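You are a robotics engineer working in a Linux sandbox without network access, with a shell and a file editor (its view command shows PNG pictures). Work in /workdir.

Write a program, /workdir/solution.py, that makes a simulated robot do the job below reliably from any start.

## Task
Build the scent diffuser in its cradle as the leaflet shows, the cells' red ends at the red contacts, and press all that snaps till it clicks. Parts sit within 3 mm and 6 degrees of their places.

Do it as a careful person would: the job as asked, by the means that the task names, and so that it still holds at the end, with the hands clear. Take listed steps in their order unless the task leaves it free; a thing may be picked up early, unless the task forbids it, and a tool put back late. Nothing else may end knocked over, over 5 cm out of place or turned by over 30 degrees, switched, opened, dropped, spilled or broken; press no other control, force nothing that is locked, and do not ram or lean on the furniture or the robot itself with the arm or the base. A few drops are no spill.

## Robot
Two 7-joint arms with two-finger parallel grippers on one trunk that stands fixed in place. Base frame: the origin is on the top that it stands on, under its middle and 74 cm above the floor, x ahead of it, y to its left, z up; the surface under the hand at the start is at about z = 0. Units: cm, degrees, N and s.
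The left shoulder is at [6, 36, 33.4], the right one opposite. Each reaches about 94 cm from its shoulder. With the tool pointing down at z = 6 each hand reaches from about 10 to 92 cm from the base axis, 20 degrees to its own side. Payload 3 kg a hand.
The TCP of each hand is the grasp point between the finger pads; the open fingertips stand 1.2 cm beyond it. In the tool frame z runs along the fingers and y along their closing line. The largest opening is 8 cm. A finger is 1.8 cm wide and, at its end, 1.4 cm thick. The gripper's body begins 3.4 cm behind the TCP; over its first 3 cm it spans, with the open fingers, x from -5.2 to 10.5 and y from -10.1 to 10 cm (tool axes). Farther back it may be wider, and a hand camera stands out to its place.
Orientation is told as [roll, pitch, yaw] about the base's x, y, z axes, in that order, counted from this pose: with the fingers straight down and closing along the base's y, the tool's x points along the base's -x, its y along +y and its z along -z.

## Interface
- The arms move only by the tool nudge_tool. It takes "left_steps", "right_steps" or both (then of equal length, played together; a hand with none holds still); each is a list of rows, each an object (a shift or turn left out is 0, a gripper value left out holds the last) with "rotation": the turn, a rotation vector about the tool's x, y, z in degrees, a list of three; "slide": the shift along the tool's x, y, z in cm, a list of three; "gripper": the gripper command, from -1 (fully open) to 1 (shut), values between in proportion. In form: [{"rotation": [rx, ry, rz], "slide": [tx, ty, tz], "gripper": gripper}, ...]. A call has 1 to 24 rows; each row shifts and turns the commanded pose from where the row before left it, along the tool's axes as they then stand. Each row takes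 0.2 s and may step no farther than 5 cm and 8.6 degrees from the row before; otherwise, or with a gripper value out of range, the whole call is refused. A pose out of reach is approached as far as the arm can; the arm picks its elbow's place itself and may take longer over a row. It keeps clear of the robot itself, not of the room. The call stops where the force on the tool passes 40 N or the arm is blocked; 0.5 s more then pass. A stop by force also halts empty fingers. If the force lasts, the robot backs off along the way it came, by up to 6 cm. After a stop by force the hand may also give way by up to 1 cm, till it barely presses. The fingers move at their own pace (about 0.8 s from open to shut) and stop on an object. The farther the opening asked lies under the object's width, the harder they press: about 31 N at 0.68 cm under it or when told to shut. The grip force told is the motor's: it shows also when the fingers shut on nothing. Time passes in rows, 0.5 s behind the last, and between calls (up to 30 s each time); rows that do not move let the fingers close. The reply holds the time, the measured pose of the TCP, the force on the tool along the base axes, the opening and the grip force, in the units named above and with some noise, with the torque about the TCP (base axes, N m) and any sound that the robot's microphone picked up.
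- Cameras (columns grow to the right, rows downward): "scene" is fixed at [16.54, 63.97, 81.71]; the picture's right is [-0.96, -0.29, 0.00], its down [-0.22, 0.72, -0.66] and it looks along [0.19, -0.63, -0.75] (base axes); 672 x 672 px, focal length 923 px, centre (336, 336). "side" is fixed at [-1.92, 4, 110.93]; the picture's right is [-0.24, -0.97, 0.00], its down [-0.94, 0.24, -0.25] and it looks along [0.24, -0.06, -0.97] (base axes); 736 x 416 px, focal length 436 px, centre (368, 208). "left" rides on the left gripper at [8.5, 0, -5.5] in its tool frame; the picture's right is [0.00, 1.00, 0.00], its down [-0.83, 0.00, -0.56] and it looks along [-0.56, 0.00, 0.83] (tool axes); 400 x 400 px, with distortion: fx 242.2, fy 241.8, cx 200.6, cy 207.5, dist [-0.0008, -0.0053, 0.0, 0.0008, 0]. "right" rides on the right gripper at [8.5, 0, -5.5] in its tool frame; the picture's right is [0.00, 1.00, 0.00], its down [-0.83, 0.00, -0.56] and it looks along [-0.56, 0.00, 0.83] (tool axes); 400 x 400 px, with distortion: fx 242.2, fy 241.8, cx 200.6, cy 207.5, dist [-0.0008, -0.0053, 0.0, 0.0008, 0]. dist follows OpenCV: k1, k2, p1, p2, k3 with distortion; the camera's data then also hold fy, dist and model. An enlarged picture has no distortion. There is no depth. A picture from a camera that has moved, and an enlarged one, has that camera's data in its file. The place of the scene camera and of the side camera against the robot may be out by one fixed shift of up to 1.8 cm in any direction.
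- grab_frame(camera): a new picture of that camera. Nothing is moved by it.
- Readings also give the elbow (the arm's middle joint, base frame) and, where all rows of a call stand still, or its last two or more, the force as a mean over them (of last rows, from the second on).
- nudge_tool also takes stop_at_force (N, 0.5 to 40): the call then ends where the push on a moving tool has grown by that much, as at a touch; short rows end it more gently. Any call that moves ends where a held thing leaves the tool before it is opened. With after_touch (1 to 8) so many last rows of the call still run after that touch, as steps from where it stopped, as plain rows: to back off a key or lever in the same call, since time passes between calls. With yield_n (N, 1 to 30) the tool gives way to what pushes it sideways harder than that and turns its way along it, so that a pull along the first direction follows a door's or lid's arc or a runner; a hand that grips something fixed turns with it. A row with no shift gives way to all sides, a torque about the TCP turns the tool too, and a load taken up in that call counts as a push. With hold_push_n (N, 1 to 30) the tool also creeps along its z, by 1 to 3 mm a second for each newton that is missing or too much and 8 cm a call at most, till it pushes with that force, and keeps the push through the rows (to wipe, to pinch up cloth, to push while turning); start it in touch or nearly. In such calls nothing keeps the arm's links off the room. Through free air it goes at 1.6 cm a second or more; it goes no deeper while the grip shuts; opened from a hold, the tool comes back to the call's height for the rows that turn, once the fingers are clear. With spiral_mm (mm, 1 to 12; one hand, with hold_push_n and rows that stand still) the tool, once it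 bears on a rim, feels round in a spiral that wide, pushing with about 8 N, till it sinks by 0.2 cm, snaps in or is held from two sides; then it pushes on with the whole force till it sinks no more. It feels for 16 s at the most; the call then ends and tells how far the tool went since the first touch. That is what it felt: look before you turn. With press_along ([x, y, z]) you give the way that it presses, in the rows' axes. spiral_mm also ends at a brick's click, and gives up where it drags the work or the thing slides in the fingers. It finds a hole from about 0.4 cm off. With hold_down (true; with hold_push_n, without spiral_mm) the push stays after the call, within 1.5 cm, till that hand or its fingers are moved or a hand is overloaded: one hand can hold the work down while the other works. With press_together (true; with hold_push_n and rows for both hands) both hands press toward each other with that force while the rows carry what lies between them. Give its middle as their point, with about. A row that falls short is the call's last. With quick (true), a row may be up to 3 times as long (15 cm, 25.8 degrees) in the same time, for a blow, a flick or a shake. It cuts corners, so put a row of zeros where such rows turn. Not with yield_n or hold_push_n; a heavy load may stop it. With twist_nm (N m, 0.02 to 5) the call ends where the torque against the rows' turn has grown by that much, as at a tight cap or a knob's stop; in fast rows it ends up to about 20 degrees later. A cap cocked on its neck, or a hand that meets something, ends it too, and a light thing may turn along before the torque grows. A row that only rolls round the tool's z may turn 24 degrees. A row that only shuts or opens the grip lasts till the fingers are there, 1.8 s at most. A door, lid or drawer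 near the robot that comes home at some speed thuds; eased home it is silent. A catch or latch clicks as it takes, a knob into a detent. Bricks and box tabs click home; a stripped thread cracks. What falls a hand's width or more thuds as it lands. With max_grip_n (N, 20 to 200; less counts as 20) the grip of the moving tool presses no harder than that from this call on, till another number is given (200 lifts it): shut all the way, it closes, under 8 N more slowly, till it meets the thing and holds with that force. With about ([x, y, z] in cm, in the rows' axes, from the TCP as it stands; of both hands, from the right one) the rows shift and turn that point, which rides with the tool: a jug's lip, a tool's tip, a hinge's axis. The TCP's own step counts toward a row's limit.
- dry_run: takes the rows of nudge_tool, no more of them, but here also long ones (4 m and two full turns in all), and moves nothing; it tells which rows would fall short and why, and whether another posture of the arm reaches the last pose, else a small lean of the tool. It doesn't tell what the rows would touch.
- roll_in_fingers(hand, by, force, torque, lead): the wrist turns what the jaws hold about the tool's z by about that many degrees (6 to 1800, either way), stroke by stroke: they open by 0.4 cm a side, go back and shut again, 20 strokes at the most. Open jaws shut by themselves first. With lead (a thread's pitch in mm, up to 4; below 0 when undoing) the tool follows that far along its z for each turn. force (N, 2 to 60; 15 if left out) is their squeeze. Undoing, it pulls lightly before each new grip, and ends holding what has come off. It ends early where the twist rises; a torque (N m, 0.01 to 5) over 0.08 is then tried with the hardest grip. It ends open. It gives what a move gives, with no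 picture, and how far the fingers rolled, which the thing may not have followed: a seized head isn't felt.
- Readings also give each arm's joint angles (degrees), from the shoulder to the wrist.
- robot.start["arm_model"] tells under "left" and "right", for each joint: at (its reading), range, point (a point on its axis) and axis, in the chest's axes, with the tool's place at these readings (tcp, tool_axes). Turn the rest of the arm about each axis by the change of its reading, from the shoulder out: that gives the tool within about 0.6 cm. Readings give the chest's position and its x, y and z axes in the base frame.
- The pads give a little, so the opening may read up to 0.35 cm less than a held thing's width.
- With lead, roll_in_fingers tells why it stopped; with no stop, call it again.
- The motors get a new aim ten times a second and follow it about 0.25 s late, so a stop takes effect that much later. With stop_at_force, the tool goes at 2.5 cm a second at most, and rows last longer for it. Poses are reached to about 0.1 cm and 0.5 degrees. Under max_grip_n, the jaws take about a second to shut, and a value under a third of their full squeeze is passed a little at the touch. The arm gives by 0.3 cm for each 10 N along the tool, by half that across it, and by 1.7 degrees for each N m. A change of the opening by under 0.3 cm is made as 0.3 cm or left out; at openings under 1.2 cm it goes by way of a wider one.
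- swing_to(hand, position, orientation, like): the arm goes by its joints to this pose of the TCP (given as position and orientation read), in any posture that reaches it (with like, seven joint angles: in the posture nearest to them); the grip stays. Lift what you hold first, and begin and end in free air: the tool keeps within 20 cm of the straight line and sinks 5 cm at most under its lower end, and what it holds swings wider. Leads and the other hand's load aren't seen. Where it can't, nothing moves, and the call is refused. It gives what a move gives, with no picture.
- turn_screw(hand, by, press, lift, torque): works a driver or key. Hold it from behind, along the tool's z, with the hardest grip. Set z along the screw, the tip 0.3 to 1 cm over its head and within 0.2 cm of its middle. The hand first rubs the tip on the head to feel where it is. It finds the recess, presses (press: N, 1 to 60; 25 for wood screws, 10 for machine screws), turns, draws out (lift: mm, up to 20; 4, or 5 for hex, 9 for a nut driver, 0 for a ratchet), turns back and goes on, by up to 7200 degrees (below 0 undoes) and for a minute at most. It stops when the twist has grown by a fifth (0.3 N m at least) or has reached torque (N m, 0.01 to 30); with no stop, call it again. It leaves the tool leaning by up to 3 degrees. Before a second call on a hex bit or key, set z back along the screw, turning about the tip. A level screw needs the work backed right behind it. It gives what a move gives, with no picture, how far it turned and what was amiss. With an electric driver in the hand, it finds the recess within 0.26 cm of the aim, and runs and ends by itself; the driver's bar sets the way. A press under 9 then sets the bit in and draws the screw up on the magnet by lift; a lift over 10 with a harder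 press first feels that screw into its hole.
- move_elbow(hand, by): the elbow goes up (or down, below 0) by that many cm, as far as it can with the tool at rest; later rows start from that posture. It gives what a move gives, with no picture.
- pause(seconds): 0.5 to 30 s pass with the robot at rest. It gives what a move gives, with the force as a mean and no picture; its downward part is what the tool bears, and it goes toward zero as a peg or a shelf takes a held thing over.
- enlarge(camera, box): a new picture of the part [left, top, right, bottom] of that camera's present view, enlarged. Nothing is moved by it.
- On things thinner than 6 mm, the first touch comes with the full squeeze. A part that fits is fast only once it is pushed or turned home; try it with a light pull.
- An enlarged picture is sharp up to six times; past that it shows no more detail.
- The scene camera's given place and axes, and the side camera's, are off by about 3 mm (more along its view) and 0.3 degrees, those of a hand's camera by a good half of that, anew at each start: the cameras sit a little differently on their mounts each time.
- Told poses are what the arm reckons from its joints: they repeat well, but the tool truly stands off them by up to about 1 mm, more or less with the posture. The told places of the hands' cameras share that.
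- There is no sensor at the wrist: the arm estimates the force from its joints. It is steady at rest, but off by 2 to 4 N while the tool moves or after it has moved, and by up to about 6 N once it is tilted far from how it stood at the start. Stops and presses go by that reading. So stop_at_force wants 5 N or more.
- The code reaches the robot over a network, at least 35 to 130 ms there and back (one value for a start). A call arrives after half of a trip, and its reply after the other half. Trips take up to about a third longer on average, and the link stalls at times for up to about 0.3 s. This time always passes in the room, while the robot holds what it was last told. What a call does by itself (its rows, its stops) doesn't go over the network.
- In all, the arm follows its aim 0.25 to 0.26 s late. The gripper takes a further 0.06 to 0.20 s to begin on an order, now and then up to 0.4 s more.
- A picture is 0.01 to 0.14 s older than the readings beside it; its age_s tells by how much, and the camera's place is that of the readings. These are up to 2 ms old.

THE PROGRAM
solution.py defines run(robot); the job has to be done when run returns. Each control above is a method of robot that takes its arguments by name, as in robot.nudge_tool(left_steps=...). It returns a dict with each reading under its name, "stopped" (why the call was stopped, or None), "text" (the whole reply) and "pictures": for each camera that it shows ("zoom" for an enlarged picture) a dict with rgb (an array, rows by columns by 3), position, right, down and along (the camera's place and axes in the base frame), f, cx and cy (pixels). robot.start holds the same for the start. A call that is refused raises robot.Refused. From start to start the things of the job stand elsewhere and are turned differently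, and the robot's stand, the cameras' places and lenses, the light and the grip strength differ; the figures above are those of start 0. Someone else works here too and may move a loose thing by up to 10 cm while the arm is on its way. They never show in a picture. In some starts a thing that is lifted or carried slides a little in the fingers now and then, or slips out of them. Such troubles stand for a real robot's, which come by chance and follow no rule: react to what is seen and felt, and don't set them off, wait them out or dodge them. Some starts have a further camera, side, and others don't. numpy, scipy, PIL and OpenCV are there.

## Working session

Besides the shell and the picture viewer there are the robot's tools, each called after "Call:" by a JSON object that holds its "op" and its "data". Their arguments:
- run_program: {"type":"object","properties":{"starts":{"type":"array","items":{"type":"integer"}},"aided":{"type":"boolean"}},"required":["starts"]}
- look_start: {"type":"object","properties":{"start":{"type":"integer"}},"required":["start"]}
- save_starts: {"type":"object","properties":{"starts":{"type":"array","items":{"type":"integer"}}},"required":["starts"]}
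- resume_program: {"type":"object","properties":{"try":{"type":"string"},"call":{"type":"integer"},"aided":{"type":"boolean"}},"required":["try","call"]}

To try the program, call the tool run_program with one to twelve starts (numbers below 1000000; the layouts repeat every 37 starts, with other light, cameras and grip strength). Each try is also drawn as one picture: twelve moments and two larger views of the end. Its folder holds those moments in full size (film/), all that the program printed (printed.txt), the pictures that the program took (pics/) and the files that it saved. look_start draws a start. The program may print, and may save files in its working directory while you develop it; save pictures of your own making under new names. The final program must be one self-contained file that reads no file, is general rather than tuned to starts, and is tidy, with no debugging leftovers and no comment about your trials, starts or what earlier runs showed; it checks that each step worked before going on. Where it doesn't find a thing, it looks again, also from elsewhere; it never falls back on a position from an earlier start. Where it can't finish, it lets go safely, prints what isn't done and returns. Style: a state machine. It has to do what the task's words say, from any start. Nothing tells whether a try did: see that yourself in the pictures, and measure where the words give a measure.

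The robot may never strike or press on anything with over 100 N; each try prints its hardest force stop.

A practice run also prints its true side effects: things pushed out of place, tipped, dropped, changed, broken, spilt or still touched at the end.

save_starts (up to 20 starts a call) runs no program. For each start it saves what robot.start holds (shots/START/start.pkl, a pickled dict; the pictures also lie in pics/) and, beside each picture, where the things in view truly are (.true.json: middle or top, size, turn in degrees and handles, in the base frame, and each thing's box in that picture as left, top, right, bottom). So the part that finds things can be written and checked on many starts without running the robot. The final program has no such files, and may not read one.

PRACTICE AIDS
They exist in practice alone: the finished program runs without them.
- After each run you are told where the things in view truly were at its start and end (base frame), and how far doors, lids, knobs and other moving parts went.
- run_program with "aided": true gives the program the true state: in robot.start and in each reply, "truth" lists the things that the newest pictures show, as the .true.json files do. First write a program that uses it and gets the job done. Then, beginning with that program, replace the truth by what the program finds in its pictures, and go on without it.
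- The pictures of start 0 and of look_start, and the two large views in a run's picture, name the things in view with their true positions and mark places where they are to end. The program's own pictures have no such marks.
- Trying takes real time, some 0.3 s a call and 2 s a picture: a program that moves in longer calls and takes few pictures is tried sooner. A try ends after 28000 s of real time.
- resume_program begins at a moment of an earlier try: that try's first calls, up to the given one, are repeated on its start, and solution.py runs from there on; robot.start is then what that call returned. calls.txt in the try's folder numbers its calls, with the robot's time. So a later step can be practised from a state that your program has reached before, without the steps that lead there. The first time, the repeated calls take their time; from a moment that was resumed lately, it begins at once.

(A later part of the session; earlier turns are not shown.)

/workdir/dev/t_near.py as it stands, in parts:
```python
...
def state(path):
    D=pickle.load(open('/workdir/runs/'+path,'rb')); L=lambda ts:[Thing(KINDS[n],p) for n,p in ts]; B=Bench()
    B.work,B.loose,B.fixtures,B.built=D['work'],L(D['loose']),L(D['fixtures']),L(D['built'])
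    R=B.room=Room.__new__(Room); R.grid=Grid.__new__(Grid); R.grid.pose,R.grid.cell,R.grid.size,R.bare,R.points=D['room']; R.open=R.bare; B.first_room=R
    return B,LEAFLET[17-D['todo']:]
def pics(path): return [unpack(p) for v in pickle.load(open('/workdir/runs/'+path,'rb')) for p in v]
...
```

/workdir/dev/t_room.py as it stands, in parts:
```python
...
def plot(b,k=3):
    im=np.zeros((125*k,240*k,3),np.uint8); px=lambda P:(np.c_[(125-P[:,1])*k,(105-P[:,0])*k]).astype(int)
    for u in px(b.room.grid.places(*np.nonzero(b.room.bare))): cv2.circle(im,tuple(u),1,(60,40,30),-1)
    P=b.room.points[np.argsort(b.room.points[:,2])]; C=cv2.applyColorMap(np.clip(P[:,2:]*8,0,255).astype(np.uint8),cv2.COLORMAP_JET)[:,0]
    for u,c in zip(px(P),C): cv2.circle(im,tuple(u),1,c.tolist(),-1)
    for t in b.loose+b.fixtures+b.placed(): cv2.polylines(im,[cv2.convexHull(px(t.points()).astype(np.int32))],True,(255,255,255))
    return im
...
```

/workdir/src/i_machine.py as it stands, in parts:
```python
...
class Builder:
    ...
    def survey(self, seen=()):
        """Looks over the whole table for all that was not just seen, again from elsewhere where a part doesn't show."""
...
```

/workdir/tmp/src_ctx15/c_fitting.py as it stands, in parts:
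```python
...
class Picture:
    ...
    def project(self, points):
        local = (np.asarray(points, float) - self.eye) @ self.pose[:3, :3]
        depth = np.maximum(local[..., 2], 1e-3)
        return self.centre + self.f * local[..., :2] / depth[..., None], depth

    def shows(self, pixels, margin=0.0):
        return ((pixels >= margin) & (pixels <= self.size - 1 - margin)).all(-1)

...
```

```bash
cd /workdir && cat dev/snaps.py; cat dev/stats.py | head -40; grep -l "not heard" runs/*/printed.txt
```

```text
import sys,re,glob
for a in sys.argv[1:]:
  for d in sorted(glob.glob(f'/workdir/runs/{a}*')):
    out=[]; prev=''
    for l in open(d+'/log.txt'):
        if l.startswith('=='): step=l.split()[-7][:4]; prev=''
        m=re.search(r'# \d+ (push (\d+))?.*F\[ *(\S+) +(\S+) +(\S+) *\] w(\S+)',l)
        if m:
            if "'snap'" in l or "'heard': 'sn" in l: out.append(f"{step}:{prev}<{float(m[5]):.0f}{'p' if float(m[6])<.1 else ''}")
            prev=f"{float(m[5]):.0f}"
    print(d[-8:],' '.join(out))
import re,glob,sys,collections,numpy as np
S=collections.defaultdict(list)
for f in sum((glob.glob(f'/workdir/runs/{a}*/log.txt') for a in sys.argv[1:]),[]):
    last=None
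    for l in open(f):
        m=re.match(r'\s+\d+_(\w+?)_(approach|grasp|carry|set_down|align|check|try_on|press|look_for)_(\w+) s([\d.]+) n(\d+) p\d+ d\[(.*)\]',l)
        if not m: last=None; continue
        k=(m[1],{'approach':'app','check':'chk'}.get(m[2],'work' if m[3]=='work' else 'held')); v=(float(m[4]),int(m[5]),*map(float,m[6].split()))
        if k==last and k[1] in('app','held'):
            if v[0]>S[k][-1][0]+.05: S[k][-1]=v
        else: S[k].append(v)
        last=k
for n in dict.fromkeys(k[0] for k in S):
    o=f'{n:9}'
    for w in('app','held','work','chk'):
        A=np.array(S[n,w])
        if len(A): s=np.sort(A[:,0]); o+=f' | {w} {s[0]:.2f} {s[min(1,len(s)-1)]:.2f} {np.median(s):.2f} n{int(A[:,1].min())}'+(f' dz{A[:,4].min():.2f}..{A[:,4].max():.2f} xy{abs(A[:,2:4]).max():.2f} t{abs(A[:,5:7]).max():.1f}' if w=='chk' else '')
    print(o)
runs/039_start89/printed.txt
runs/050_start2000/printed.txt
runs/067_start4024/printed.txt
```

```bash
cd /workdir && python dev/snaps.py 049 060 061 067 2>&1 | cut -c1-200; cd dev; cat > t_28.py <<'E'
from t_near import *
np.set_printoptions(precision=1,suppress=True,linewidth=200)
B,todo=state('067_start4024/state_262.pkl')
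for t in ALL[28]:
    if t['name'] in('stock box','leaflet'): print({k:v for k,v in t.items() if k not in('box','handles')})
P=B.room.points; P=P[(P[:,1]>25)&(P[:,1]<50)&(P[:,0]>55)]
for z in (1,4,8,12,16,20,24): 
    Q=P[P[:,2]==z]; print(z,[round(float(Q[abs(Q[:,1]-y)<1][:,0].min(initial=99)),1) for y in range(26,50,2)])
ims=[]
for p in pics('067_start4024/survey.pkl'):
    u=p.project(np.array([[65,35,4.]]))[0][0]
    if p.shows(u[None],5)[0]: ims.append(cv2.resize(np.clip(p.rgb[:,:,::-1]*1.3,0,255).astype(np.uint8),(400,400)))
im=cv2.resize(plot(B,5)[100:400,300:600],(400,400))
cv2.imwrite('/workdir/tmp/v.png',np.hstack(ims[:2]+[im]))
E
python t_28.py
```

```text
tart1002 reta:17<21 reta:10<14 cell:7<11 cell:9<16p cove:14<22 hatc:14<20 cap:<2 cap:10<18 knob:10<12 cup:14<20 slee:15<21 cap:16<20
tart1004 reta:7<14 reta:15<23 cell:7<13 cell:-0<5p cove:14<19 hatc:14<20 cap:<-1 cap:8<16 knob:15<21 cup:7<12 slee:1<6 cap:8<14
tart1009 reta:15<21 reta:32<-1p cell:<7 cell:6<17p cove:10<14 hatc:8<15 cap:3<8 cap:9<15 knob:9<15 cup:15<20 slee:14<21 cap:14<21
tart1019 reta:7<16 reta:14<21 cell:-0<8 cell:<5p cove:7<14 hatc:18<25p
tart1020 reta:9<14 reta:20<24p cell:8<12 cell:-2<5p cove:13<15 hatc:7<13 cap:6<14 cap:9<16 knob:-0<8 cup:10<15 slee:8<15 cap:8<14
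tart1025 reta:16<21 reta:15<22 cell:-1<4 cell:<8p cove:15<20 hatc:8<14 cap:0<6 cap:1<8 knob:14<20 cup:10<14 slee:7<14 cap:14<22
tart1027 reta:18<24p reta:11<12 cell:7<16 cell:9<19p cove:8<16 hatc:16<21 cap:8<14 cap:9<15 knob:16<21 cup:14<21 slee:9<14 cap:14<21
tart1033 reta:15<22 reta:15<21 cell:8<16 cell:6<16p cove:15<19 hatc:8<14 cap:9<16 cap:-0<7 knob:8<25 cup:14<20 slee:14<22 cap:13<20
start112 reta:9<15 reta:16<22 cell:8<14 cell:8<19p cove:7<11 hatc:8<14 cap:-1<10 cap:8<12 knob:8<15 cup:12<21 slee:14<20 cap:16<20
start131 reta:10<18p reta:16<20 cell:8<14 cell:10<17p cove:14<19 hatc:8<14 cap:7<16 cap:7<15 knob:18<24p cup:16<20 slee:14<23 cap:7<14
start135 reta:14<20 reta:14<21 cell:0<5 cell:6<18p cove:15<23 hatc:14<21 cap:8<15 cap:7<15 knob:15<22 cup:14<21 slee:19<24 cap:14<20
start153 reta:-4<8 reta:9<17 cell:8<16 cell:10<19p cove:14<21 hatc:16<20 cap:-2<9 cap:-2<9 knob:15<21 cup:14<19 slee:16<20 cap:14<20
tart3001 reta:8<14
tart3005 reta:18<22p
tart3010 reta:10<17p reta:10<13 cell:5<14 cell:<9p cove:14<20 hatc:14<22 cap:8<13 cap:-1<-0 knob:9<14 cup:17<20 slee:8<14 cap:7<14
tart3016 reta:15<18 reta:6<14 cell:<4 cell:8<20p cove:15<21 hatc:15<21 cap:<9 cap:8<14 knob:9<14 cup:10<17 slee:15<20 cap:7<14
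tart3022 reta:19<25p
tart3028 reta:19<25p reta:18<24p cell:10<11 cell:6<17p cove:7<14 hatc:8<16 cap:6<16 cap:9<15 knob:8<15 cup:15<21 slee:12<21 cap:15<21
tart1020 reta:13<23 reta:15<21 cell:9<17 cell:7<19p cove:8<13 hatc:8<14 cap:9<14 cap:8<14 knob:8<17 cup:15<21 slee:15<20 cap:17<22
tart3001 reta:9<15 reta:14<23 cell:9<13 cell:9<18p cove:9<14 hatc:8<17 cap:8<14 cap:8<13 knob:15<21 cup:14<21 slee:13<20 cap:7<16
tart3005 reta:24<29p reta:15<20 cell:0<6 cell:11<16p cove:7<15 hatc:15<22 cap:8<16 cap:8<15 knob:15<22 cup:13<20 slee:18<23 cap:12<20
tart3022 reta:17<24p
tart3034 reta:15<21 reta:16<21 cell:8<11 cell:9<18p cove:14<20 hatc:8<14 cap:8<14 cap:8<15 knob:14<19 cup:13<20 slee:7<13 cap:7<16
tart3039 reta:23<30p
tart4006 reta:29<0p reta:15<24
tart4024 reta:15<18
1 [70.0, 70.0, 70.0, 72.0, 72.0, 72.0, 64.5, 64.5, 64.5, 70.5, 64.5, 64.5]
4 [68.0, 68.0, 56.5, 72.0, 72.0, 72.0, 65.5, 65.5, 65.5, 70.5, 65.5, 65.5]
8 [56.0, 56.5, 60.0, 72.0, 72.0, 72.0, 67.5, 67.5, 65.5, 70.5, 65.5, 65.5]
12 [58.5, 56.5, 60.0, 72.0, 72.0, 72.0, 69.5, 69.5, 65.5, 70.5, 65.5, 65.5]
16 [58.5, 59.0, 60.0, 72.0, 72.0, 72.0, 71.5, 71.5, 65.5, 70.5, 65.5, 65.5]
20 [60.0, 60.0, 60.0, 72.0, 72.0, 72.0, 72.0, 72.0, 65.5, 70.5, 65.5, 65.5]
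24 [62.0, 62.0, 62.0, 72.0, 72.0, 72.0, 72.0, 72.0, 65.5, 70.5, 65.5, 65.5]
```

View /workdir/tmp/v.png

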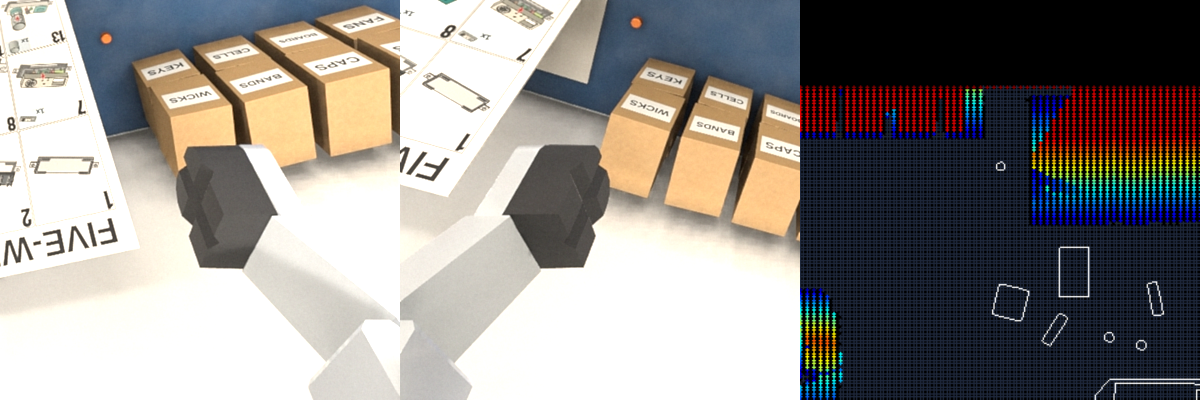

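```bash
cd /workdir && wc -l src/*.py && cat build.sh && grep -n "def \|^class " src/g_bench.py src/i_machine.py src/d_hand.py src/h_planning.py
```

```text
   254 src/a_geometry.py
   171 src/b_shapes.py
   175 src/c_fitting.py
   253 src/d_hand.py
   170 src/e_kit.py
   289 src/f_finding.py
   179 src/g_bench.py
   291 src/h_planning.py
   626 src/i_machine.py
  2408 total
#!/bin/bash
# build.sh final | build.sh [state.pkl [patch.py]]
cd /workdir
if [ "$1" = final ]; then cat src/*.py > solution.py; else
(cat src/*.py; echo "RESUME='${1:+/workdir/$1}'"; cat dev/hooks.py $2) > solution.py; fi
python -m py_compile solution.py && wc -l solution.py
src/g_bench.py:14:def run_sums(values, inside):
src/g_bench.py:20:class Room:
src/g_bench.py:23:    def __init__(self, finder, things, hands):
src/g_bench.py:42:    def open_table(picture, bits, things):
src/g_bench.py:51:    def seen_through(self, grid, z):
src/g_bench.py:54:    def table_grid(self):
src/g_bench.py:63:    def heights(self, solid):
src/g_bench.py:77:def gap_between(boxes, pose, points):
src/g_bench.py:86:def lowest_corners(boxes, pose):
src/g_bench.py:90:class Bench:
src/g_bench.py:93:    def __init__(self):
src/g_bench.py:100:    def note(self, found, room):
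src/g_bench.py:109:    def sleeve_needs_trial(self):
src/g_bench.py:114:    def note_trial(self, height):
src/g_bench.py:121:    def all_of(self, kind):
src/g_bench.py:124:    def seat(self, step):
src/g_bench.py:127:    def after(self, steps):
src/g_bench.py:134:    def without(self, thing):
src/g_bench.py:139:    def assembly(self):
src/g_bench.py:142:    def placed(self):
src/g_bench.py:145:    def surroundings(self, places, but=None, doubt=ROOM_DOUBT):
src/g_bench.py:154:class Surroundings:
src/g_bench.py:161:    def nearest(self):
src/g_bench.py:167:    def tall(self):
src/g_bench.py:170:    def hide(self, place, eye):
src/g_bench.py:175:    def gap(self, boxes, pose):
src/i_machine.py:21:class Mishap(Exception):
src/i_machine.py:25:class NoWay(Mishap):
src/i_machine.py:28:    def __init__(self, pose, reason="no way to the place"):
src/i_machine.py:33:def expect(fact, otherwise):
src/i_machine.py:38:class Builder:
src/i_machine.py:41:    def __init__(self, robot):
src/i_machine.py:58:    def planner(self):
src/i_machine.py:61:    def forget_shunned(self):
src/i_machine.py:68:    def parking(hand, place=PARKING):
src/i_machine.py:72:    def idle_hand(self):
src/i_machine.py:75:    def put_to_work(self, hand):
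src/i_machine.py:80:    def park(self):
src/i_machine.py:89:    def boxes(self):
src/i_machine.py:96:    def swing(self):
src/i_machine.py:101:    def clear_above(self, pose, margin):
src/i_machine.py:106:    def take_a_way(self, goals, then=()):
src/i_machine.py:122:    def travel(self, goals, work):
src/i_machine.py:133:    def work_up_to(self, height):
src/i_machine.py:150:    def lift(self, by, pace=1.5):
src/i_machine.py:155:    def let_go(self, opening):
src/i_machine.py:162:    def way_in(self, height):
src/i_machine.py:171:    def tool_over_seat(self, height):
src/i_machine.py:174:    def above_seat(self):
src/i_machine.py:180:    def held_shapes(self):
src/i_machine.py:186:    def blockers(self, tool):
src/i_machine.py:191:    def holding(self):
src/i_machine.py:196:    def look_at_held(self):
src/i_machine.py:210:    def holds_well(self):
src/i_machine.py:213:    def look_at(self, thing):
src/i_machine.py:233:    def look_at_work(self, doubt):
src/i_machine.py:246:    def look_at_seat(self):
src/i_machine.py:256:    def look_round(self, place):
src/i_machine.py:271:    def looks_beside(self, over):
src/i_machine.py:273:        def cost(tool):
src/i_machine.py:284:    def prepare(self):
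src/i_machine.py:296:    def search(self):
src/i_machine.py:306:    def survey(self, seen=()):
src/i_machine.py:330:    def soon_shut_in(self):
src/i_machine.py:343:    def in_the_way(self, due):
src/i_machine.py:355:    def plan(self):
src/i_machine.py:371:    def approach(self):
src/i_machine.py:384:    def grasp(self):
src/i_machine.py:408:    def spare_place(self):
src/i_machine.py:412:    def carry(self):
src/i_machine.py:428:    def set_down(self):
src/i_machine.py:443:    def resting_height(self, aside):
src/i_machine.py:454:    def try_on(self):
src/i_machine.py:470:    def put_back(self):
src/i_machine.py:474:    def align(self):
src/i_machine.py:488:    def lower_to_touch(self):
src/i_machine.py:497:    def insert(self):
src/i_machine.py:515:    def press(self):
src/i_machine.py:532:    def look_for(self):
src/i_machine.py:556:    def check(self):
src/i_machine.py:574:    def after(self, mishap):
src/i_machine.py:584:    def recover(self):
src/i_machine.py:596:    def give_up(self):
src/i_machine.py:608:    def finish(self):
src/i_machine.py:618:def run(robot):
src/d_hand.py:18:def finger_edges(opening):
src/d_hand.py:25:def hand_shape(opening):
src/d_hand.py:38:def hand_boxes(opening):
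src/d_hand.py:42:def tool_axes(yaw, lean=0.0):
src/d_hand.py:47:def tool_yaw(pose):
src/d_hand.py:51:def rows_along(start, poses, pace, twist=8.0):
src/d_hand.py:63:def apart(a, b):
src/d_hand.py:68:class Hand:
src/d_hand.py:69:    def __init__(self, robot, side):
src/d_hand.py:80:    def read(self, reply):
src/d_hand.py:90:    def send(self, rows, **options):
src/d_hand.py:97:    def follow(self, poses, pace=4.0, **options):
src/d_hand.py:100:    def reach(self, pose, pace=2.0, within=0.025, **options):
src/d_hand.py:107:    def rise(self, by, pace=1.5):
src/d_hand.py:110:    def swing_high(self, pose):
src/d_hand.py:114:    def push(self, force, rows=6, **options):
src/d_hand.py:118:    def open_to(self, opening, **options):
src/d_hand.py:121:    def rest(self, seconds=0.5):
src/d_hand.py:124:    def move_elbow(self, by):
src/d_hand.py:127:    def swing_to(self, pose, angles):
src/d_hand.py:136:    def unwind(self, pose):
src/d_hand.py:150:    def tool_at(self, angles):
src/d_hand.py:157:    def can_follow(self, poses):
src/d_hand.py:161:    def strain(self, poses):
src/d_hand.py:174:    def reluctance(self, poses):
src/d_hand.py:183:    def wrist_is_straight(self):
src/d_hand.py:186:    def wrist_height(self, pose):
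src/d_hand.py:190:    def round_shoulder(self, pose):
src/d_hand.py:197:    def pose_at(self, distance, bearing, z, roll=0.0, *lean):
src/d_hand.py:201:    def arc(self, a, b):
src/d_hand.py:208:    def body(self):
src/d_hand.py:211:    def enlarge(self, corner, side):
src/d_hand.py:218:    def quarters(self):
src/d_hand.py:222:    def photograph(self, points, margin=0.3, tiles=2):
src/d_hand.py:242:    def calibrate(self):
src/h_planning.py:17:class Nudge:
src/h_planning.py:24:    def cost(self):
src/h_planning.py:27:    def opening(self, width):
src/h_planning.py:31:    def applied(self, tools):
src/h_planning.py:44:class Pickup:
src/h_planning.py:52:    def origin(self):
src/h_planning.py:55:    def tool(self):
src/h_planning.py:58:    def opening(self):
src/h_planning.py:63:class Destination:
src/h_planning.py:69:def effort(hand, tools, lift=5.0):
src/h_planning.py:77:def clears_table(boxes, tool):
src/h_planning.py:83:def landing(kind, grip, on_side):
src/h_planning.py:96:def tightness(near, tool, opening, least=0.1):
src/h_planning.py:105:def cheapest(options, default=None):
src/h_planning.py:110:class Planner:
src/h_planning.py:113:    def __init__(self, bench, hands, step, early=None):
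src/h_planning.py:122:    def pickups(self, thing, usable, nudges=PLAIN, doubt=ROOM_DOUBT):
src/h_planning.py:145:    def can_take(self, thing):
src/h_planning.py:149:    def seating(self, hand, grip):
src/h_planning.py:163:    def onward(self, pose):
src/h_planning.py:171:    def free_poses(self, rest):
src/h_planning.py:186:    def spots(self):
src/h_planning.py:198:    def staging(self, hand, grip, origin):
src/h_planning.py:224:    def destination(self, hand, grip, origin, ceiling=np.inf):
src/h_planning.py:230:    def best_of(self, options, at_work):
src/h_planning.py:241:    def best_pickup(self, at_work):
src/h_planning.py:254:def ways(bench, hand, goal, boxes, floor):
src/h_planning.py:274:    def clear(pose):
src/h_planning.py:288:def poses_between(corners):
```

```bash
cd /workdir && cat src/i_machine.py
```

```text
# ----------------------------------------------------------------------------
# The job as a state machine
# ----------------------------------------------------------------------------

PARKING = (38, 65, 44)   # distance and outward bearing from the shoulder, height
ALOFT = (35, -10, 70)    # the same for an idle arm, while the other works within ELBOW_ROOM of its shoulder
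ELBOW_ROOM = 32.0
SURVEYS = [              # rounds of views: distance from the shoulder, height, lean and outward bearings
    (38, 48, 16, (-50, -15, 20, 55)),
    (46, 38, 4, (-65, -35, -5, 25, 55)),
]
PATIENCE = 60            # for one step; a plan uses up 1 of it and a mishap 4
GOOD_FIT = 0.33          # the share of a shape's edges that has to show
LOWEST_WRIST = 14.0      # below this the forearm comes near the table
WRIGGLES = [np.array([x, y, z, *tilt, 0]) for x, y in itertools.product((-2.5, 0, 2.5), repeat=2) for z in (0.4, 2.5)
            for tilt in [(0, 0), (6, 0), (-6, 0), (0, 6), (0, -6)]]
LONG_PARTS = (CHASSIS, COVER)


class Mishap(Exception):
    """Something did not go as expected."""


class NoWay(Mishap):
    """The arm can't work at this tool pose; nothing has changed on the table."""

    def __init__(self, pose, reason="no way to the place"):
        super().__init__(reason)
        self.pose = pose


def expect(fact, otherwise):
    if not fact:
        raise Mishap(otherwise)


class Builder:
    """Each state is a method that does its part, checks it and returns the next state."""

    def __init__(self, robot):
        self.hands = [Hand(robot, side) for side in ("left", "right")]
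        self.hand = None          # the hand at work
        self.bench = Bench()
        self.todo = list(LEAFLET)
        self.silent = []          # parts that sit in their seats, but were not heard to click
        self.step = LEAFLET[0]    # the next of the leaflet, or the trial of the sleeve
        self.patience = PATIENCE
        self.presses = 0
        self.pickup = None
        self.held = None          # the pose of the part in the tool frame
        self.destination = None
        self.seat = None          # where the last look showed the seat
        self.lost = None          # the part as it last left the fingers
        self.early = None         # a part that is moved before its turn
        self.astray = None        # a part that a close look did not find at its place

    def planner(self):
        return Planner(self.bench, self.hands, self.step, self.early)

    def forget_shunned(self):
        for hand in self.hands:
            hand.shunned.clear()

    # Moving about

    @staticmethod
    def parking(hand, place=PARKING):
        distance, bearing, height = place
        return hand.pose_at(distance, bearing * hand.outward, height)

    def idle_hand(self):
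        return next(hand for hand in self.hands if hand is not self.hand)

    def put_to_work(self, hand):
        if self.hand not in (None, hand):
            self.park()
        self.hand = hand

    def park(self):
        """Takes the hand at work out of the way, with its arm in an easy posture."""
        hand, place = self.hand, self.parking(self.hand)
        while not self.take_a_way([place]) and hand.pose[2, 3] < FREE_AIR:
            self.work_up_to(hand.pose[2, 3] + 5)
        for arm in (hand, self.idle_hand()):
            arm.unwind(self.parking(arm))
        expect(apart(hand.pose, place)[0] < 3, "the arm finds no way back")

    def boxes(self):
        boxes = hand_boxes(self.hand.opening)
        if self.held is None:
            return boxes
        load = carry(self.held, self.step.kind.shape.skin)
        return np.array([*boxes, (load.min(0), load.max(0))])

    def swing(self):
        """How far the held part may swing down, if it is held by its end."""
        middle = carry(self.hand.pose @ self.held, self.step.kind.shape.skin).mean(0)
        return 4 * max(0, np.linalg.norm((middle - self.hand.pose[:3, 3])[:2]) - 2)

    def clear_above(self, pose, margin):
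        """The lowest pose, from this one up, that has the margin round the hand; else the one with most room."""
        near, poses = self.bench.surroundings([pose[:3, 3]]), [raised(pose, height) for height in range(12)]
        return max(poses, key=lambda pose: min(near.gap(self.boxes(), pose), margin))

    def take_a_way(self, goals, then=()):
        """Goes to the first of the goals that has a clear way, and from which the arm could go on through then."""
        hand, idle, floor = self.hand, self.idle_hand(), 8.5 if self.held is None else CARRYING_HEIGHT + self.swing()
        if any(idle.round_shoulder(pose)[0] < ELBOW_ROOM for pose in then):
            idle.unwind(self.parking(idle, ALOFT))
        hand.move_elbow(30)
        for goal in goals:
            for legs in itertools.islice(ways(self.bench, hand, goal, self.boxes(), floor), 0, 30, 5):
                if hand.can_follow([hand.pose, *sum(legs, []), *then]):
                    for leg in legs:
                        expect(hand.follow(leg, 4.0 if self.held is None else 3.0), "the hand was stopped on its way")
                    if (apart(hand.pose, goal) < (1.0, 4.0)).all():
                        return True
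                    break
        return False

    def travel(self, goals, work):
        """Goes to one of the goals, to work from there at the pose; a barred way may be open from the parking place."""
        for last_try in (False, True):
            parked = apart(self.hand.pose, self.parking(self.hand))[0] < 3
            if self.take_a_way(goals, work):
                return
            if apart(self.hand.pose, self.parking(self.hand))[0] > 3:
                self.park()
            if parked or last_try:
                raise NoWay(work[-1])

    def work_up_to(self, height):
        """Gains height by short steps toward free air, each clear and one that a cramped arm can make."""
        hand, boxes = self.hand, self.boxes()
        for attempt in range(16):
            if hand.pose[2, 3] > height - 0.5:
                return
            start, near = hand.pose, self.bench.surroundings([hand.pose[:3, 3]])
            free = hand.pose_at(48, hand.round_shoulder(start)[1], 45)[:3, 3]
            margin = min(0.5, near.gap(boxes, start)) - 0.05
            steps = sorted((shifted(start, step) for step in WRIGGLES),
                           key=lambda pose: np.linalg.norm(pose[:3, 3] - free) + 10 * hand.strain(pose))
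            clear = (pose for pose in steps if near.gap(boxes, pose) > margin and hand.can_follow([pose]))
            hand.follow([next(clear, start)], 1.0, stop_at_force=10)
            if apart(hand.pose, start)[0] < 0.5:
                hand.move_elbow(8 * (-1) ** attempt)
        raise Mishap("the arm is stuck")

    def lift(self, by, pace=1.5):
        height = self.hand.pose[2, 3] + by
        self.hand.reach(raised(self.hand.pose, by), pace, within=0.3)
        self.work_up_to(height)

    def let_go(self, opening):
        self.hand.open_to(opening)
        if self.held is not None:
            self.lost, self.held = Thing(self.step.kind, self.hand.pose @ self.held), None
        self.lift(4.0)
        self.hand.open_to(WIDE_OPEN)

    def way_in(self, height):
        """The pose this high over the grip: straight above it, or back along the fingers where that eases the arm."""
        tool, boxes = self.pickup.tool(), hand_boxes(self.pickup.opening())
        near, slant = self.bench.surroundings([tool[:3, 3]], self.pickup.thing), tool[:3, 2] / tool[2, 2]
        eases = self.hand.strain(raised(tool, 5)) > max(0.7, self.hand.strain(shifted(tool, 5 * slant)) + 0.04)
        margin = min(0.5, near.gap(boxes, tool)) - 0.05
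        clear = eases and all(near.gap(boxes, shifted(tool, back * slant)) > margin for back in range(1, 7))
        return shifted(tool, height * (slant if clear else UP))

    def tool_over_seat(self, height):
        return raised(self.seat @ inverse(self.held), height)

    def above_seat(self):
        """How far the held part still has to go."""
        return (self.hand.pose @ self.held)[2, 3] - self.seat[2, 3]

    # Looking

    def held_shapes(self):
        """The shapes that the held part may have."""
        if self.step.kind is FILTER:
            return [squashed_filter_shape(self.hand.opening, bulge) for bulge in (1.0, 1.04, 1.08, 1.12, 1.16)]
        return [self.step.kind.shape]

    def blockers(self, tool):
        """What hides things from the camera of the hand at work, at this tool pose."""
        load = [] if self.held is None else [(self.held_shapes()[-1], tool @ self.held)]
        return [(hand_shape(self.hand.opening), tool), *load]

    def holding(self):
        if self.held is None or self.hand.dropped:
            return False
        return self.hand.opening > (self.step.kind.squashed or self.pickup.grip.width) - 0.6

    def look_at_held(self):
        """Finds the part in the fingers, also where it has slid; tells whether it shows."""
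        expect(self.holding(), "the part is gone from the fingers")
        hand, shapes, pose = self.hand, self.held_shapes(), self.hand.pose @ self.held
        pictures = hand.photograph(carry(pose, shapes[-1].skin), 1.0)
        spin = 1.5 if self.step.kind.period else 0.01
        firm = spread((0.1, 0.06, 0.04), (0.5, 0.7, spin), hand.pose[:3, :3])
        loose = spread((0.4, 0.06, 0.4), (0.7, 8, spin), hand.pose[:3, :3])
        fit = best_fit((best_fit(fit_shape(shape, raised(pose, -sag), cov, pictures, [hand.body()]) for shape in shapes)
                        for sag, cov in [(0, firm), (0, loose), (0.8, loose), (1.6, loose)]), lead=0.05)
        if fit.support > GOOD_FIT:
            self.held = inverse(hand.pose) @ fit.pose
        return fit.support > GOOD_FIT

    def holds_well(self):
        return self.look_at_held() and (apart(self.held @ self.pickup.grip.pose, np.eye(4)) < (0.6, 10)).all()

    def look_at(self, thing):
        """Finds a loose thing exactly."""
        hand, bench = self.hand, self.bench
        blockers = self.blockers(hand.pose) + [other.body() for other in bench.placed() + bench.loose
                                               if other is not thing]
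        props = props_under(thing, bench.fixtures)
        pictures = hand.photograph(np.vstack([other.points() for other in [thing, *props]]), 1.2)
        fitter = fit_propped if props else fit_resting
        fit = best_fit((fitter(thing.kind, thing.pose, doubt, pictures, blockers) for doubt in (0.25, 0.7)), lead=0.05)
        if thing.kind.tumbles:
            fit = whichever_way_up(thing.kind, fit, pictures, blockers)
        for prop in props:
            prop.pose = fit_resting(prop.kind, prop.pose, 0.2, pictures, [*blockers, (thing.kind.shape, fit.pose)]).pose
        if fit.support < GOOD_FIT:
            self.astray = thing
            hand.shunned.append(raised(self.pickup.tool(), 1))
            raise Mishap(f"the {thing.kind.name} is not where it was")
        forward = -UP if lies(fit.pose) else thing.pose[:3, 0]
        thing.pose = min(fit.pose @ thing.kind.twins, key=lambda pose: angle_between(pose[:3, 0], forward))

    def look_at_work(self, doubt):
        """Finds the work round the seat, and from it the seat."""
        hand, bench, assembly = self.hand, self.bench, self.bench.assembly()
        size = np.abs(self.step.kind.shape.skin).max() + 3.5
        points = assembly.skin[np.linalg.norm(assembly.skin - self.step.seat, axis=1) < size]
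        pictures = hand.photograph(carry(bench.work, points), 0.2 + 2 * doubt, 3 if size > 10 else 2)
        cov = spread((doubt, doubt, 0.06), (0.12, 0.12, 3 * doubt))
        fit = fit_shape(assembly, bench.work, cov, pictures, self.blockers(hand.pose))
        if fit.support < GOOD_FIT:
            raise NoWay(self.tool_over_seat(0), "the work doesn't show")
        bench.work = flat(*fit.pose[:2, 3], CRADLE_FLOOR, heading(fit.pose[:3, 0]))
        self.seat = frame(carry(fit.pose, self.step.seat), bench.work[:3, :3]) @ self.destination.pose

    def look_at_seat(self):
        """The pose of the part that was let go over its seat."""
        hand, kind = self.hand, self.step.kind
        pictures = hand.photograph(carry(self.seat, kind.shape.skin), 0.9)
        blockers = [hand.body(), (self.bench.assembly(), self.bench.work)]
        guesses = seat_guesses(self.seat, kind)
        fit = best_fit((fit_shape(kind.shape, *guess, pictures, blockers) for guess in guesses), lead=0.08)
        expect(fit.support > GOOD_FIT, "the part is not on its seat")
        return fit.pose

    def look_round(self, place):
        """Pictures of the place from the three sides that are easiest to reach."""
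        views = [(hand, yaw, frame(place + 9 * UP, tool_axes(yaw, lean)))
                 for hand in self.hands for yaw in range(0, 360, 60) for lean in (0, 22)]
        views.sort(key=lambda view: effort(view[0], view[2]) + (view[0] is not self.pickup.hand))
        pictures = {}
        for hand, yaw, view in views[:10]:
            if yaw not in pictures and len(pictures) < 3:
                self.put_to_work(hand)
                view = self.clear_above(view, 1.5)
                with suppress(NoWay):
                    self.travel([view], [view])
                    pictures[yaw] = hand.quarters()
        return sum(pictures.values(), [])

    def looks_beside(self, over):
        """A long part hides its seat: poses to the side of it, those first that show the work well and lie near."""
        def cost(tool):
            view = Picture(self.hand.lens, tool @ self.hand.mount, None)
            points = visible_edges(self.bench.assembly(), self.bench.work, view.eye, self.blockers(tool))[0]
            shown = view.shows(view.project(points)[0], 10).sum()
            return 100 / (1 + shown) + apart(tool, over)[0] / 15 + self.hand.strain(tool)

        beside = [over @ flat(0, side * by, -1) for side in SIDES for by in (7.5, 10, 13)]
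        return sorted((self.clear_above(pose, 1.0) for pose in beside), key=cost)

    # The states: finding and fetching a part

    def prepare(self):
        for hand in self.hands:
            calibrated = hand.calibrate()
            hand.rise(38 - hand.pose[2, 3], 4.0)
            place = hand.round_shoulder(hand.pose)
            place[[0, 2]] = PARKING[0], PARKING[2]
            hand.follow([hand.pose_at(*place)])
            if not calibrated:
                hand.calibrate()
        self.hands[1].swing_high(self.parking(self.hands[1]))
        return self.survey

    def search(self):
        """Looks closely round the place where a part was expected, and then over the whole table."""
        bench, astray, self.astray = self.bench, self.astray, None
        place = astray.pose[:3, 3]
        finder = Finder(self.look_round(place + 7 * UP), Grid(flat(*(place[:2] - 15)), (30, 30), 0.25))
        others = [thing for thing in bench.placed() + bench.fixtures + bench.loose if thing is not astray]
        near = [thing for thing in finder.find([astray.kind], others) if thing.rating > SURE_RATING]
< truncated lines 303-331 >
...later step and its part, if the growing work would leave no way to take that; else none."""
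        bench, kinds = self.bench, [step.kind for step in self.todo]
        if self.patience > PATIENCE / 2 and not any(thing.perched for thing in bench.loose):
            for thing in bench.loose:
                before = kinds.index(thing.kind)
                if before and apart(thing.pose, bench.work)[0] < 25:
                    step = self.todo[before]
                    now, later = (Planner(bench.after(self.todo[:done]), self.hands, step) for done in (0, before))
                    if not later.can_take(thing) and now.can_take(thing):
                        return step, thing
        return None

    def in_the_way(self, due):
        """A later step and its part, if that leaves no way to take the part that is due; else none."""
        bench, kinds = self.bench, [step.kind for step in self.todo]
        if not any(map(Planner(bench, self.hands, due).can_take, bench.all_of(due.kind))):
            for thing, other in itertools.product(bench.all_of(due.kind), bench.loose):
                if other is not thing and np.linalg.norm(other.middle() - thing.middle()) < 15:
                    step = self.todo[kinds.index(other.kind)]
                    if (Planner(bench.without(other), self.hands, due).can_take(thing)
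                            and Planner(bench, self.hands, step).can_take(other)):
                        return step, other
        return None

    def plan(self):
        if not self.todo:
            return self.finish
        bench, kind = self.bench, self.todo[0].kind
        self.patience -= 1
        expect(self.patience >= 0, "this step has taken too many tries")
        due = TRIAL if kind is SLEEVE and bench.sleeve_needs_trial() else self.todo[0]
        self.step, self.early = self.soon_shut_in() or self.in_the_way(due) or (due, None)
        expect(bench.all_of(self.step.kind), f"the {self.step.kind.name} doesn't show")
        pickup = self.planner().best_pickup(self.hand)
        if pickup is None:
            self.forget_shunned()
            raise Mishap("no way to take the part")
        self.pickup = pickup
        return self.approach

    def approach(self):
        """Hovers over the part and finds it exactly."""
        self.put_to_work(self.pickup.hand)
        thing, planned = self.pickup.thing, self.pickup.tool()
        hover = self.way_in(thing.points()[:, 2].max() + FINGERTIP + 3 - planned[2, 3])
        self.travel([self.clear_above(hover, 0.8)], [planned])
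        if self.hand.wrist_height(planned) < LOWEST_WRIST:
            self.park()
            raise NoWay(planned)
        if not thing.perched:
            self.look_at(thing)
        return self.grasp if (apart(planned, self.pickup.tool()) < (0.7, 8.0)).all() else self.plan

    def grasp(self):
        hand, pickup, kind = self.hand, self.pickup, self.step.kind
        thing, tool = pickup.thing, pickup.tool()
        above = self.way_in(thing.points()[:, 2].max() + 2.0 - lowest_corners(hand_boxes(0), tool).min())
        hand.open_to(pickup.opening())
        there = hand.reach(above, 0.5, 0.05, stop_at_force=12)
        if there:
            hand.follow([tool], 0.4, stop_at_force=8)
            there = apart(hand.pose, tool)[0] < 0.3 and hand.reach(tool, 1.0)
        if not there:
            self.let_go(pickup.opening())
            raise NoWay(tool, "the fingers didn't get round the part")
        hand.open_to(0, max_grip_n=kind.grip_force)
        hand.rest(1.0 if kind.squashed else 0.5)
        hand.clicked = hand.dropped = False
        self.held = inverse(hand.pose) @ raised(tool, -pickup.nudge.lift) @ inverse(pickup.grip.pose)
        self.bench.loose = [other for other in self.bench.loose if other is not thing]
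        if not (self.holding() and hand.opening < pickup.grip.width + 0.4):
            self.let_go(max(hand.opening, pickup.grip.width) + FINGER_PLAY)
            raise Mishap("the fingers didn't get the part")
        self.seat, self.presses = None, 0
        self.lift(2.0 + thing.perched * self.step.depth, 1.0)
        return self.carry

    def spare_place(self):
        staging = self.planner().staging(self.hand, self.pickup.grip, self.hand.pose[:3, 3])
        return cheapest([staging], Destination(0, self.pickup.origin()))

    def carry(self):
        """Takes the part over its seat; where this grip won't do for that, to a place on the table."""
        hand, step = self.hand, self.step
        self.destination = Destination()
        if self.holds_well():
            self.destination = self.planner().destination(hand, self.pickup.grip, hand.pose[:3, 3])
        if not np.isfinite(self.destination.cost):
            self.destination = self.spare_place()
        if not self.destination.seat:
            return self.set_down
        self.seat = self.bench.seat(step) @ self.destination.pose
        over = self.tool_over_seat(step.depth + 2.0)
        goals = self.looks_beside(over) if step.kind in LONG_PARTS else [over]
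        self.travel(goals, [over, self.tool_over_seat(step.let_go)])
        return self.try_on if step is TRIAL else self.align

    def set_down(self):
        """Stands the part on the table, to take it anew."""
        hand, kind, place, self.seat = self.hand, self.step.kind, self.destination.pose, None
        self.travel([raised(place @ inverse(self.held), 2.5)], [place @ inverse(self.held)])
        seen = self.look_at_held()
        if seen:
            there = hand.reach(raised(place @ inverse(self.held), 0.5), 0.4, 0.05, stop_at_force=10)
            expect(there, "the hand didn't get to the place")
        hand.follow([raised(place @ inverse(self.held), -0.15)], 0.15, stop_at_force=6)
        self.bench.loose.append(Thing(kind, levelled(kind, place) if kind.tumbles else place))
        self.let_go(self.pickup.grip.width + 2)
        return self.plan if seen else self.survey

    # The states: putting it in

    def resting_height(self, aside):
        """How high over its seat the held cap stays under a light push, this far to the side of it."""
        hand = self.hand
        over, down = (self.tool_over_seat(height) @ flat(y=aside) for height in (self.step.depth + 0.3, -0.3))
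        expect(hand.reach(over), "the hand didn't get over the sleeve")
        hand.follow([down], 0.05, stop_at_force=5)
        hand.push(4)
        height = self.above_seat()
        hand.rise(self.step.depth + 0.3 - height, 0.5)
        return height

    def try_on(self):
        """Feels whether the cap meets a catch in the sleeve's upper end; the rim serves as the gauge."""
        bench, sleeve = self.bench, self.bench.all_of(SLEEVE)[0]
        expect(self.holds_well(), "the part has slid in the fingers")
        self.look_at(sleeve)
        self.seat = frame(carry(sleeve.pose, TRIAL.seat), self.seat[:3, :3])
        rim = max(self.resting_height(side * 0.6) for side in SIDES)
        middle = min(self.resting_height(0) for _ in range(2))
        rim_again = max(self.resting_height(side * 0.6) for side in SIDES)
        expect(abs(rim_again - rim) < 0.06, "the part has slid in the fingers")
        height = middle - (rim + rim_again) / 2 + PLUG_LENGTH
        expect(abs(height - CATCH_HEIGHT / 2) < 0.16, "the cap doesn't go into the sleeve")
        bench.note_trial(height)
        self.hand.rise(2.0)
        return self.put_back

    def put_back(self):
        self.destination = self.spare_place() if self.pickup.thing.perched else Destination(0, self.pickup.origin())
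        return self.set_down()

    def align(self):
        hand, step = self.hand, self.step
        expect(self.holds_well(), "the part has slid in the fingers")
        self.look_at_work(0.25 if step.kind is CHASSIS else 0.12)
        if step.kind in LONG_PARTS:
            expect(hand.follow([self.tool_over_seat(self.above_seat())], 2.0), "the hand was stopped over the work")
        there = hand.reach(self.tool_over_seat(step.depth + 0.4), 0.4, stop_at_force=10)
        expect(there, "the hand didn't get over the seat")
        expect(self.holds_well(), "the part has slid in the fingers")
        if step.kind not in LONG_PARTS:
            self.look_at_work(0.05)
        expect(hand.reach(self.tool_over_seat(step.depth + 0.25)), "the hand didn't get over the seat")
        return self.insert

    def lower_to_touch(self):
        """With a straight wrist the arm chatters on the stiff cover, so then the elbow goes aside for the push."""
        hand, home = self.hand, self.tool_over_seat(-0.15)
        hand.follow([home], 0.15, stop_at_force=8)
        if self.step.kind is COVER and hand.wrist_is_straight() and not hand.clicked:
            hand.rise(0.4, 0.2)
            hand.move_elbow(-3)
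            hand.follow([home], 0.1, stop_at_force=8)

    def insert(self):
        """Lowers the part into its seat, feels for the way where it catches, and pushes it home."""
        hand, step = self.hand, self.step
        if step.kind is FILTER or step.let_go:
            hand.follow([self.tool_over_seat(step.let_go)], 0.15, stop_at_force=8)
        else:
            self.lower_to_touch()
            expect(hand.clicked or self.holding(), "the part is gone from the fingers")
            for force, options in [(8, {}), (12, {"spiral_mm": 2}), (18 if step.snaps else 12, {})]:
                if not hand.clicked and self.above_seat() > step.proud:
                    hand.push(force, **options)
            expect(hand.clicked or self.above_seat() < step.proud, "the part doesn't go in")
            for force in step.pushes:
                if not hand.clicked:
                    hand.push(force)
        self.let_go(self.pickup.grip.width + FINGER_PLAY)
        return self.press if step.snaps and not hand.clicked else self.check

    def press(self):
        """Presses the part with the fingertips, harder and harder, till it clicks."""
        hand, step = self.hand, self.step
        top = step.kind.height if step.kind is not COVER else COVER_TOP
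        axes = (self.seat @ self.pickup.grip.pose)[:3, :3]
        tip = np.array([0.78 * np.clip(-10 * axes[2, 0], -1, 1), 0, FINGERTIP])
        touch = frame(self.seat[:3, 3] + (top + step.let_go / 2) * UP, axes) @ frame(-tip)
        self.presses += 1
        hand.open_to(step.straddle)
        expect(hand.reach(raised(touch, 2.0)), "the hand didn't get over the part")
        hand.follow([touch], 0.3, stop_at_force=8)
        for force in (10, 18, 24, 30) if step.snaps else (10,):
            if not hand.clicked:
                hand.push(force)
        self.let_go(step.straddle)
        return self.check

    def look_for(self):
        """A part that has left the fingers and isn't on the table may lie on the work: looks there from three sides."""
        bench, lost, self.lost = self.bench, self.lost, None
        others = bench.placed() + bench.fixtures + [thing for thing in bench.loose if thing.kind is not lost.kind]
        poses = list(perches(lost, others))
        poses += [] if self.seat is None else [pose for pose, _ in seat_guesses(self.seat, lost.kind)]
        if not poses:
            return self.plan
        pictures = self.look_round(np.median(poses, axis=0)[:3, 3])
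        expect(pictures, "no way to look at the work")
        fit = fit_perched(lost.kind, poses, pictures, others)
        if fit.support < GOOD_FIT:
            return self.plan
        self.lost = Thing(lost.kind, fit.pose, perched=True)
        bench.loose = [thing for thing in bench.loose if thing.kind is not lost.kind or thing.rating > SURE_RATING]
        if self.presses < 2 and self.step is not TRIAL and self.seat is not None and self.lost.is_near(self.seat):
            over = raised(self.seat @ self.pickup.grip.pose, self.step.depth + 4)
            self.put_to_work(self.pickup.hand)
            with suppress(NoWay):
                self.travel([over], [over])
                return self.check
        bench.loose.append(self.lost)
        return self.plan

    def check(self):
        """A click tells that the part is home. Without one it is looked at, and pressed again or put in anew."""
        hand, step, bench = self.hand, self.step, self.bench
        if not hand.clicked:
            pose = self.look_at_seat()
            seated = pose[2, 3] - self.seat[2, 3] < 0.35 and angle_between(pose[:3, 2], UP) < 6
            if (step.snaps or not seated) and self.presses < 2:
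                return self.press
            expect(seated, "the part doesn't sit right")
            self.silent += [step.kind.name] * step.snaps
        bench.built.append(Thing(step.kind, flat(*step.seat) @ self.destination.pose))
        self.todo.pop(0)
        self.patience, self.lost = PATIENCE, None
        self.forget_shunned()
        return self.plan

    # The states: mishaps and the end

    def after(self, mishap):
        """The state that deals with the mishap."""
        self.patience -= 1 if isinstance(mishap, NoWay) else 4
        if self.patience < 0:
            return self.give_up
        if isinstance(mishap, NoWay):
            self.hand.shunned.append(mishap.pose)
            return self.plan if self.held is None else self.carry
        return self.survey if self.hand is None else self.recover

    def recover(self):
        hand = self.hand
        hand.rest()
        if self.holding():
            hand.follow([self.clear_above(hand.pose, 1.5)], 1.0)
            if self.step is not TRIAL:
                return self.carry
            self.put_back()
        else:
            self.let_go(hand.opening if self.held is None else max(hand.opening, self.pickup.grip.width) + FINGER_PLAY)
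        return self.search if self.astray else self.survey

    def give_up(self):
        """Puts down what the hand holds: on a free place, else straight below."""
        with suppress(Exception):
            if self.holding():
                self.destination = self.spare_place()
                self.set_down()
        with suppress(Exception):
            if self.held is not None:
                self.hand.follow([raised(self.hand.pose, -(self.hand.pose @ self.held)[2, 3])], 0.3, stop_at_force=6)
                self.let_go(self.pickup.grip.width + FINGER_PLAY)
        return self.finish

    def finish(self):
        with suppress(Exception):
            if self.hand:
                self.park()
        if self.silent:
            print("Pressed hard, but not heard to click: " + ", ".join(self.silent))
        left = ", ".join(step.kind.name for step in self.todo)
        print(f"Not done: {left}" if left else "The diffuser is built.")


def run(robot):
    builder = Builder(robot)
    state = builder.prepare
    while state:
        try:
            state = state()
        except Exception as mishap:
            print(f"{builder.step.kind.name}, {state.__name__}: {mishap}")
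            state = builder.after(mishap)
```

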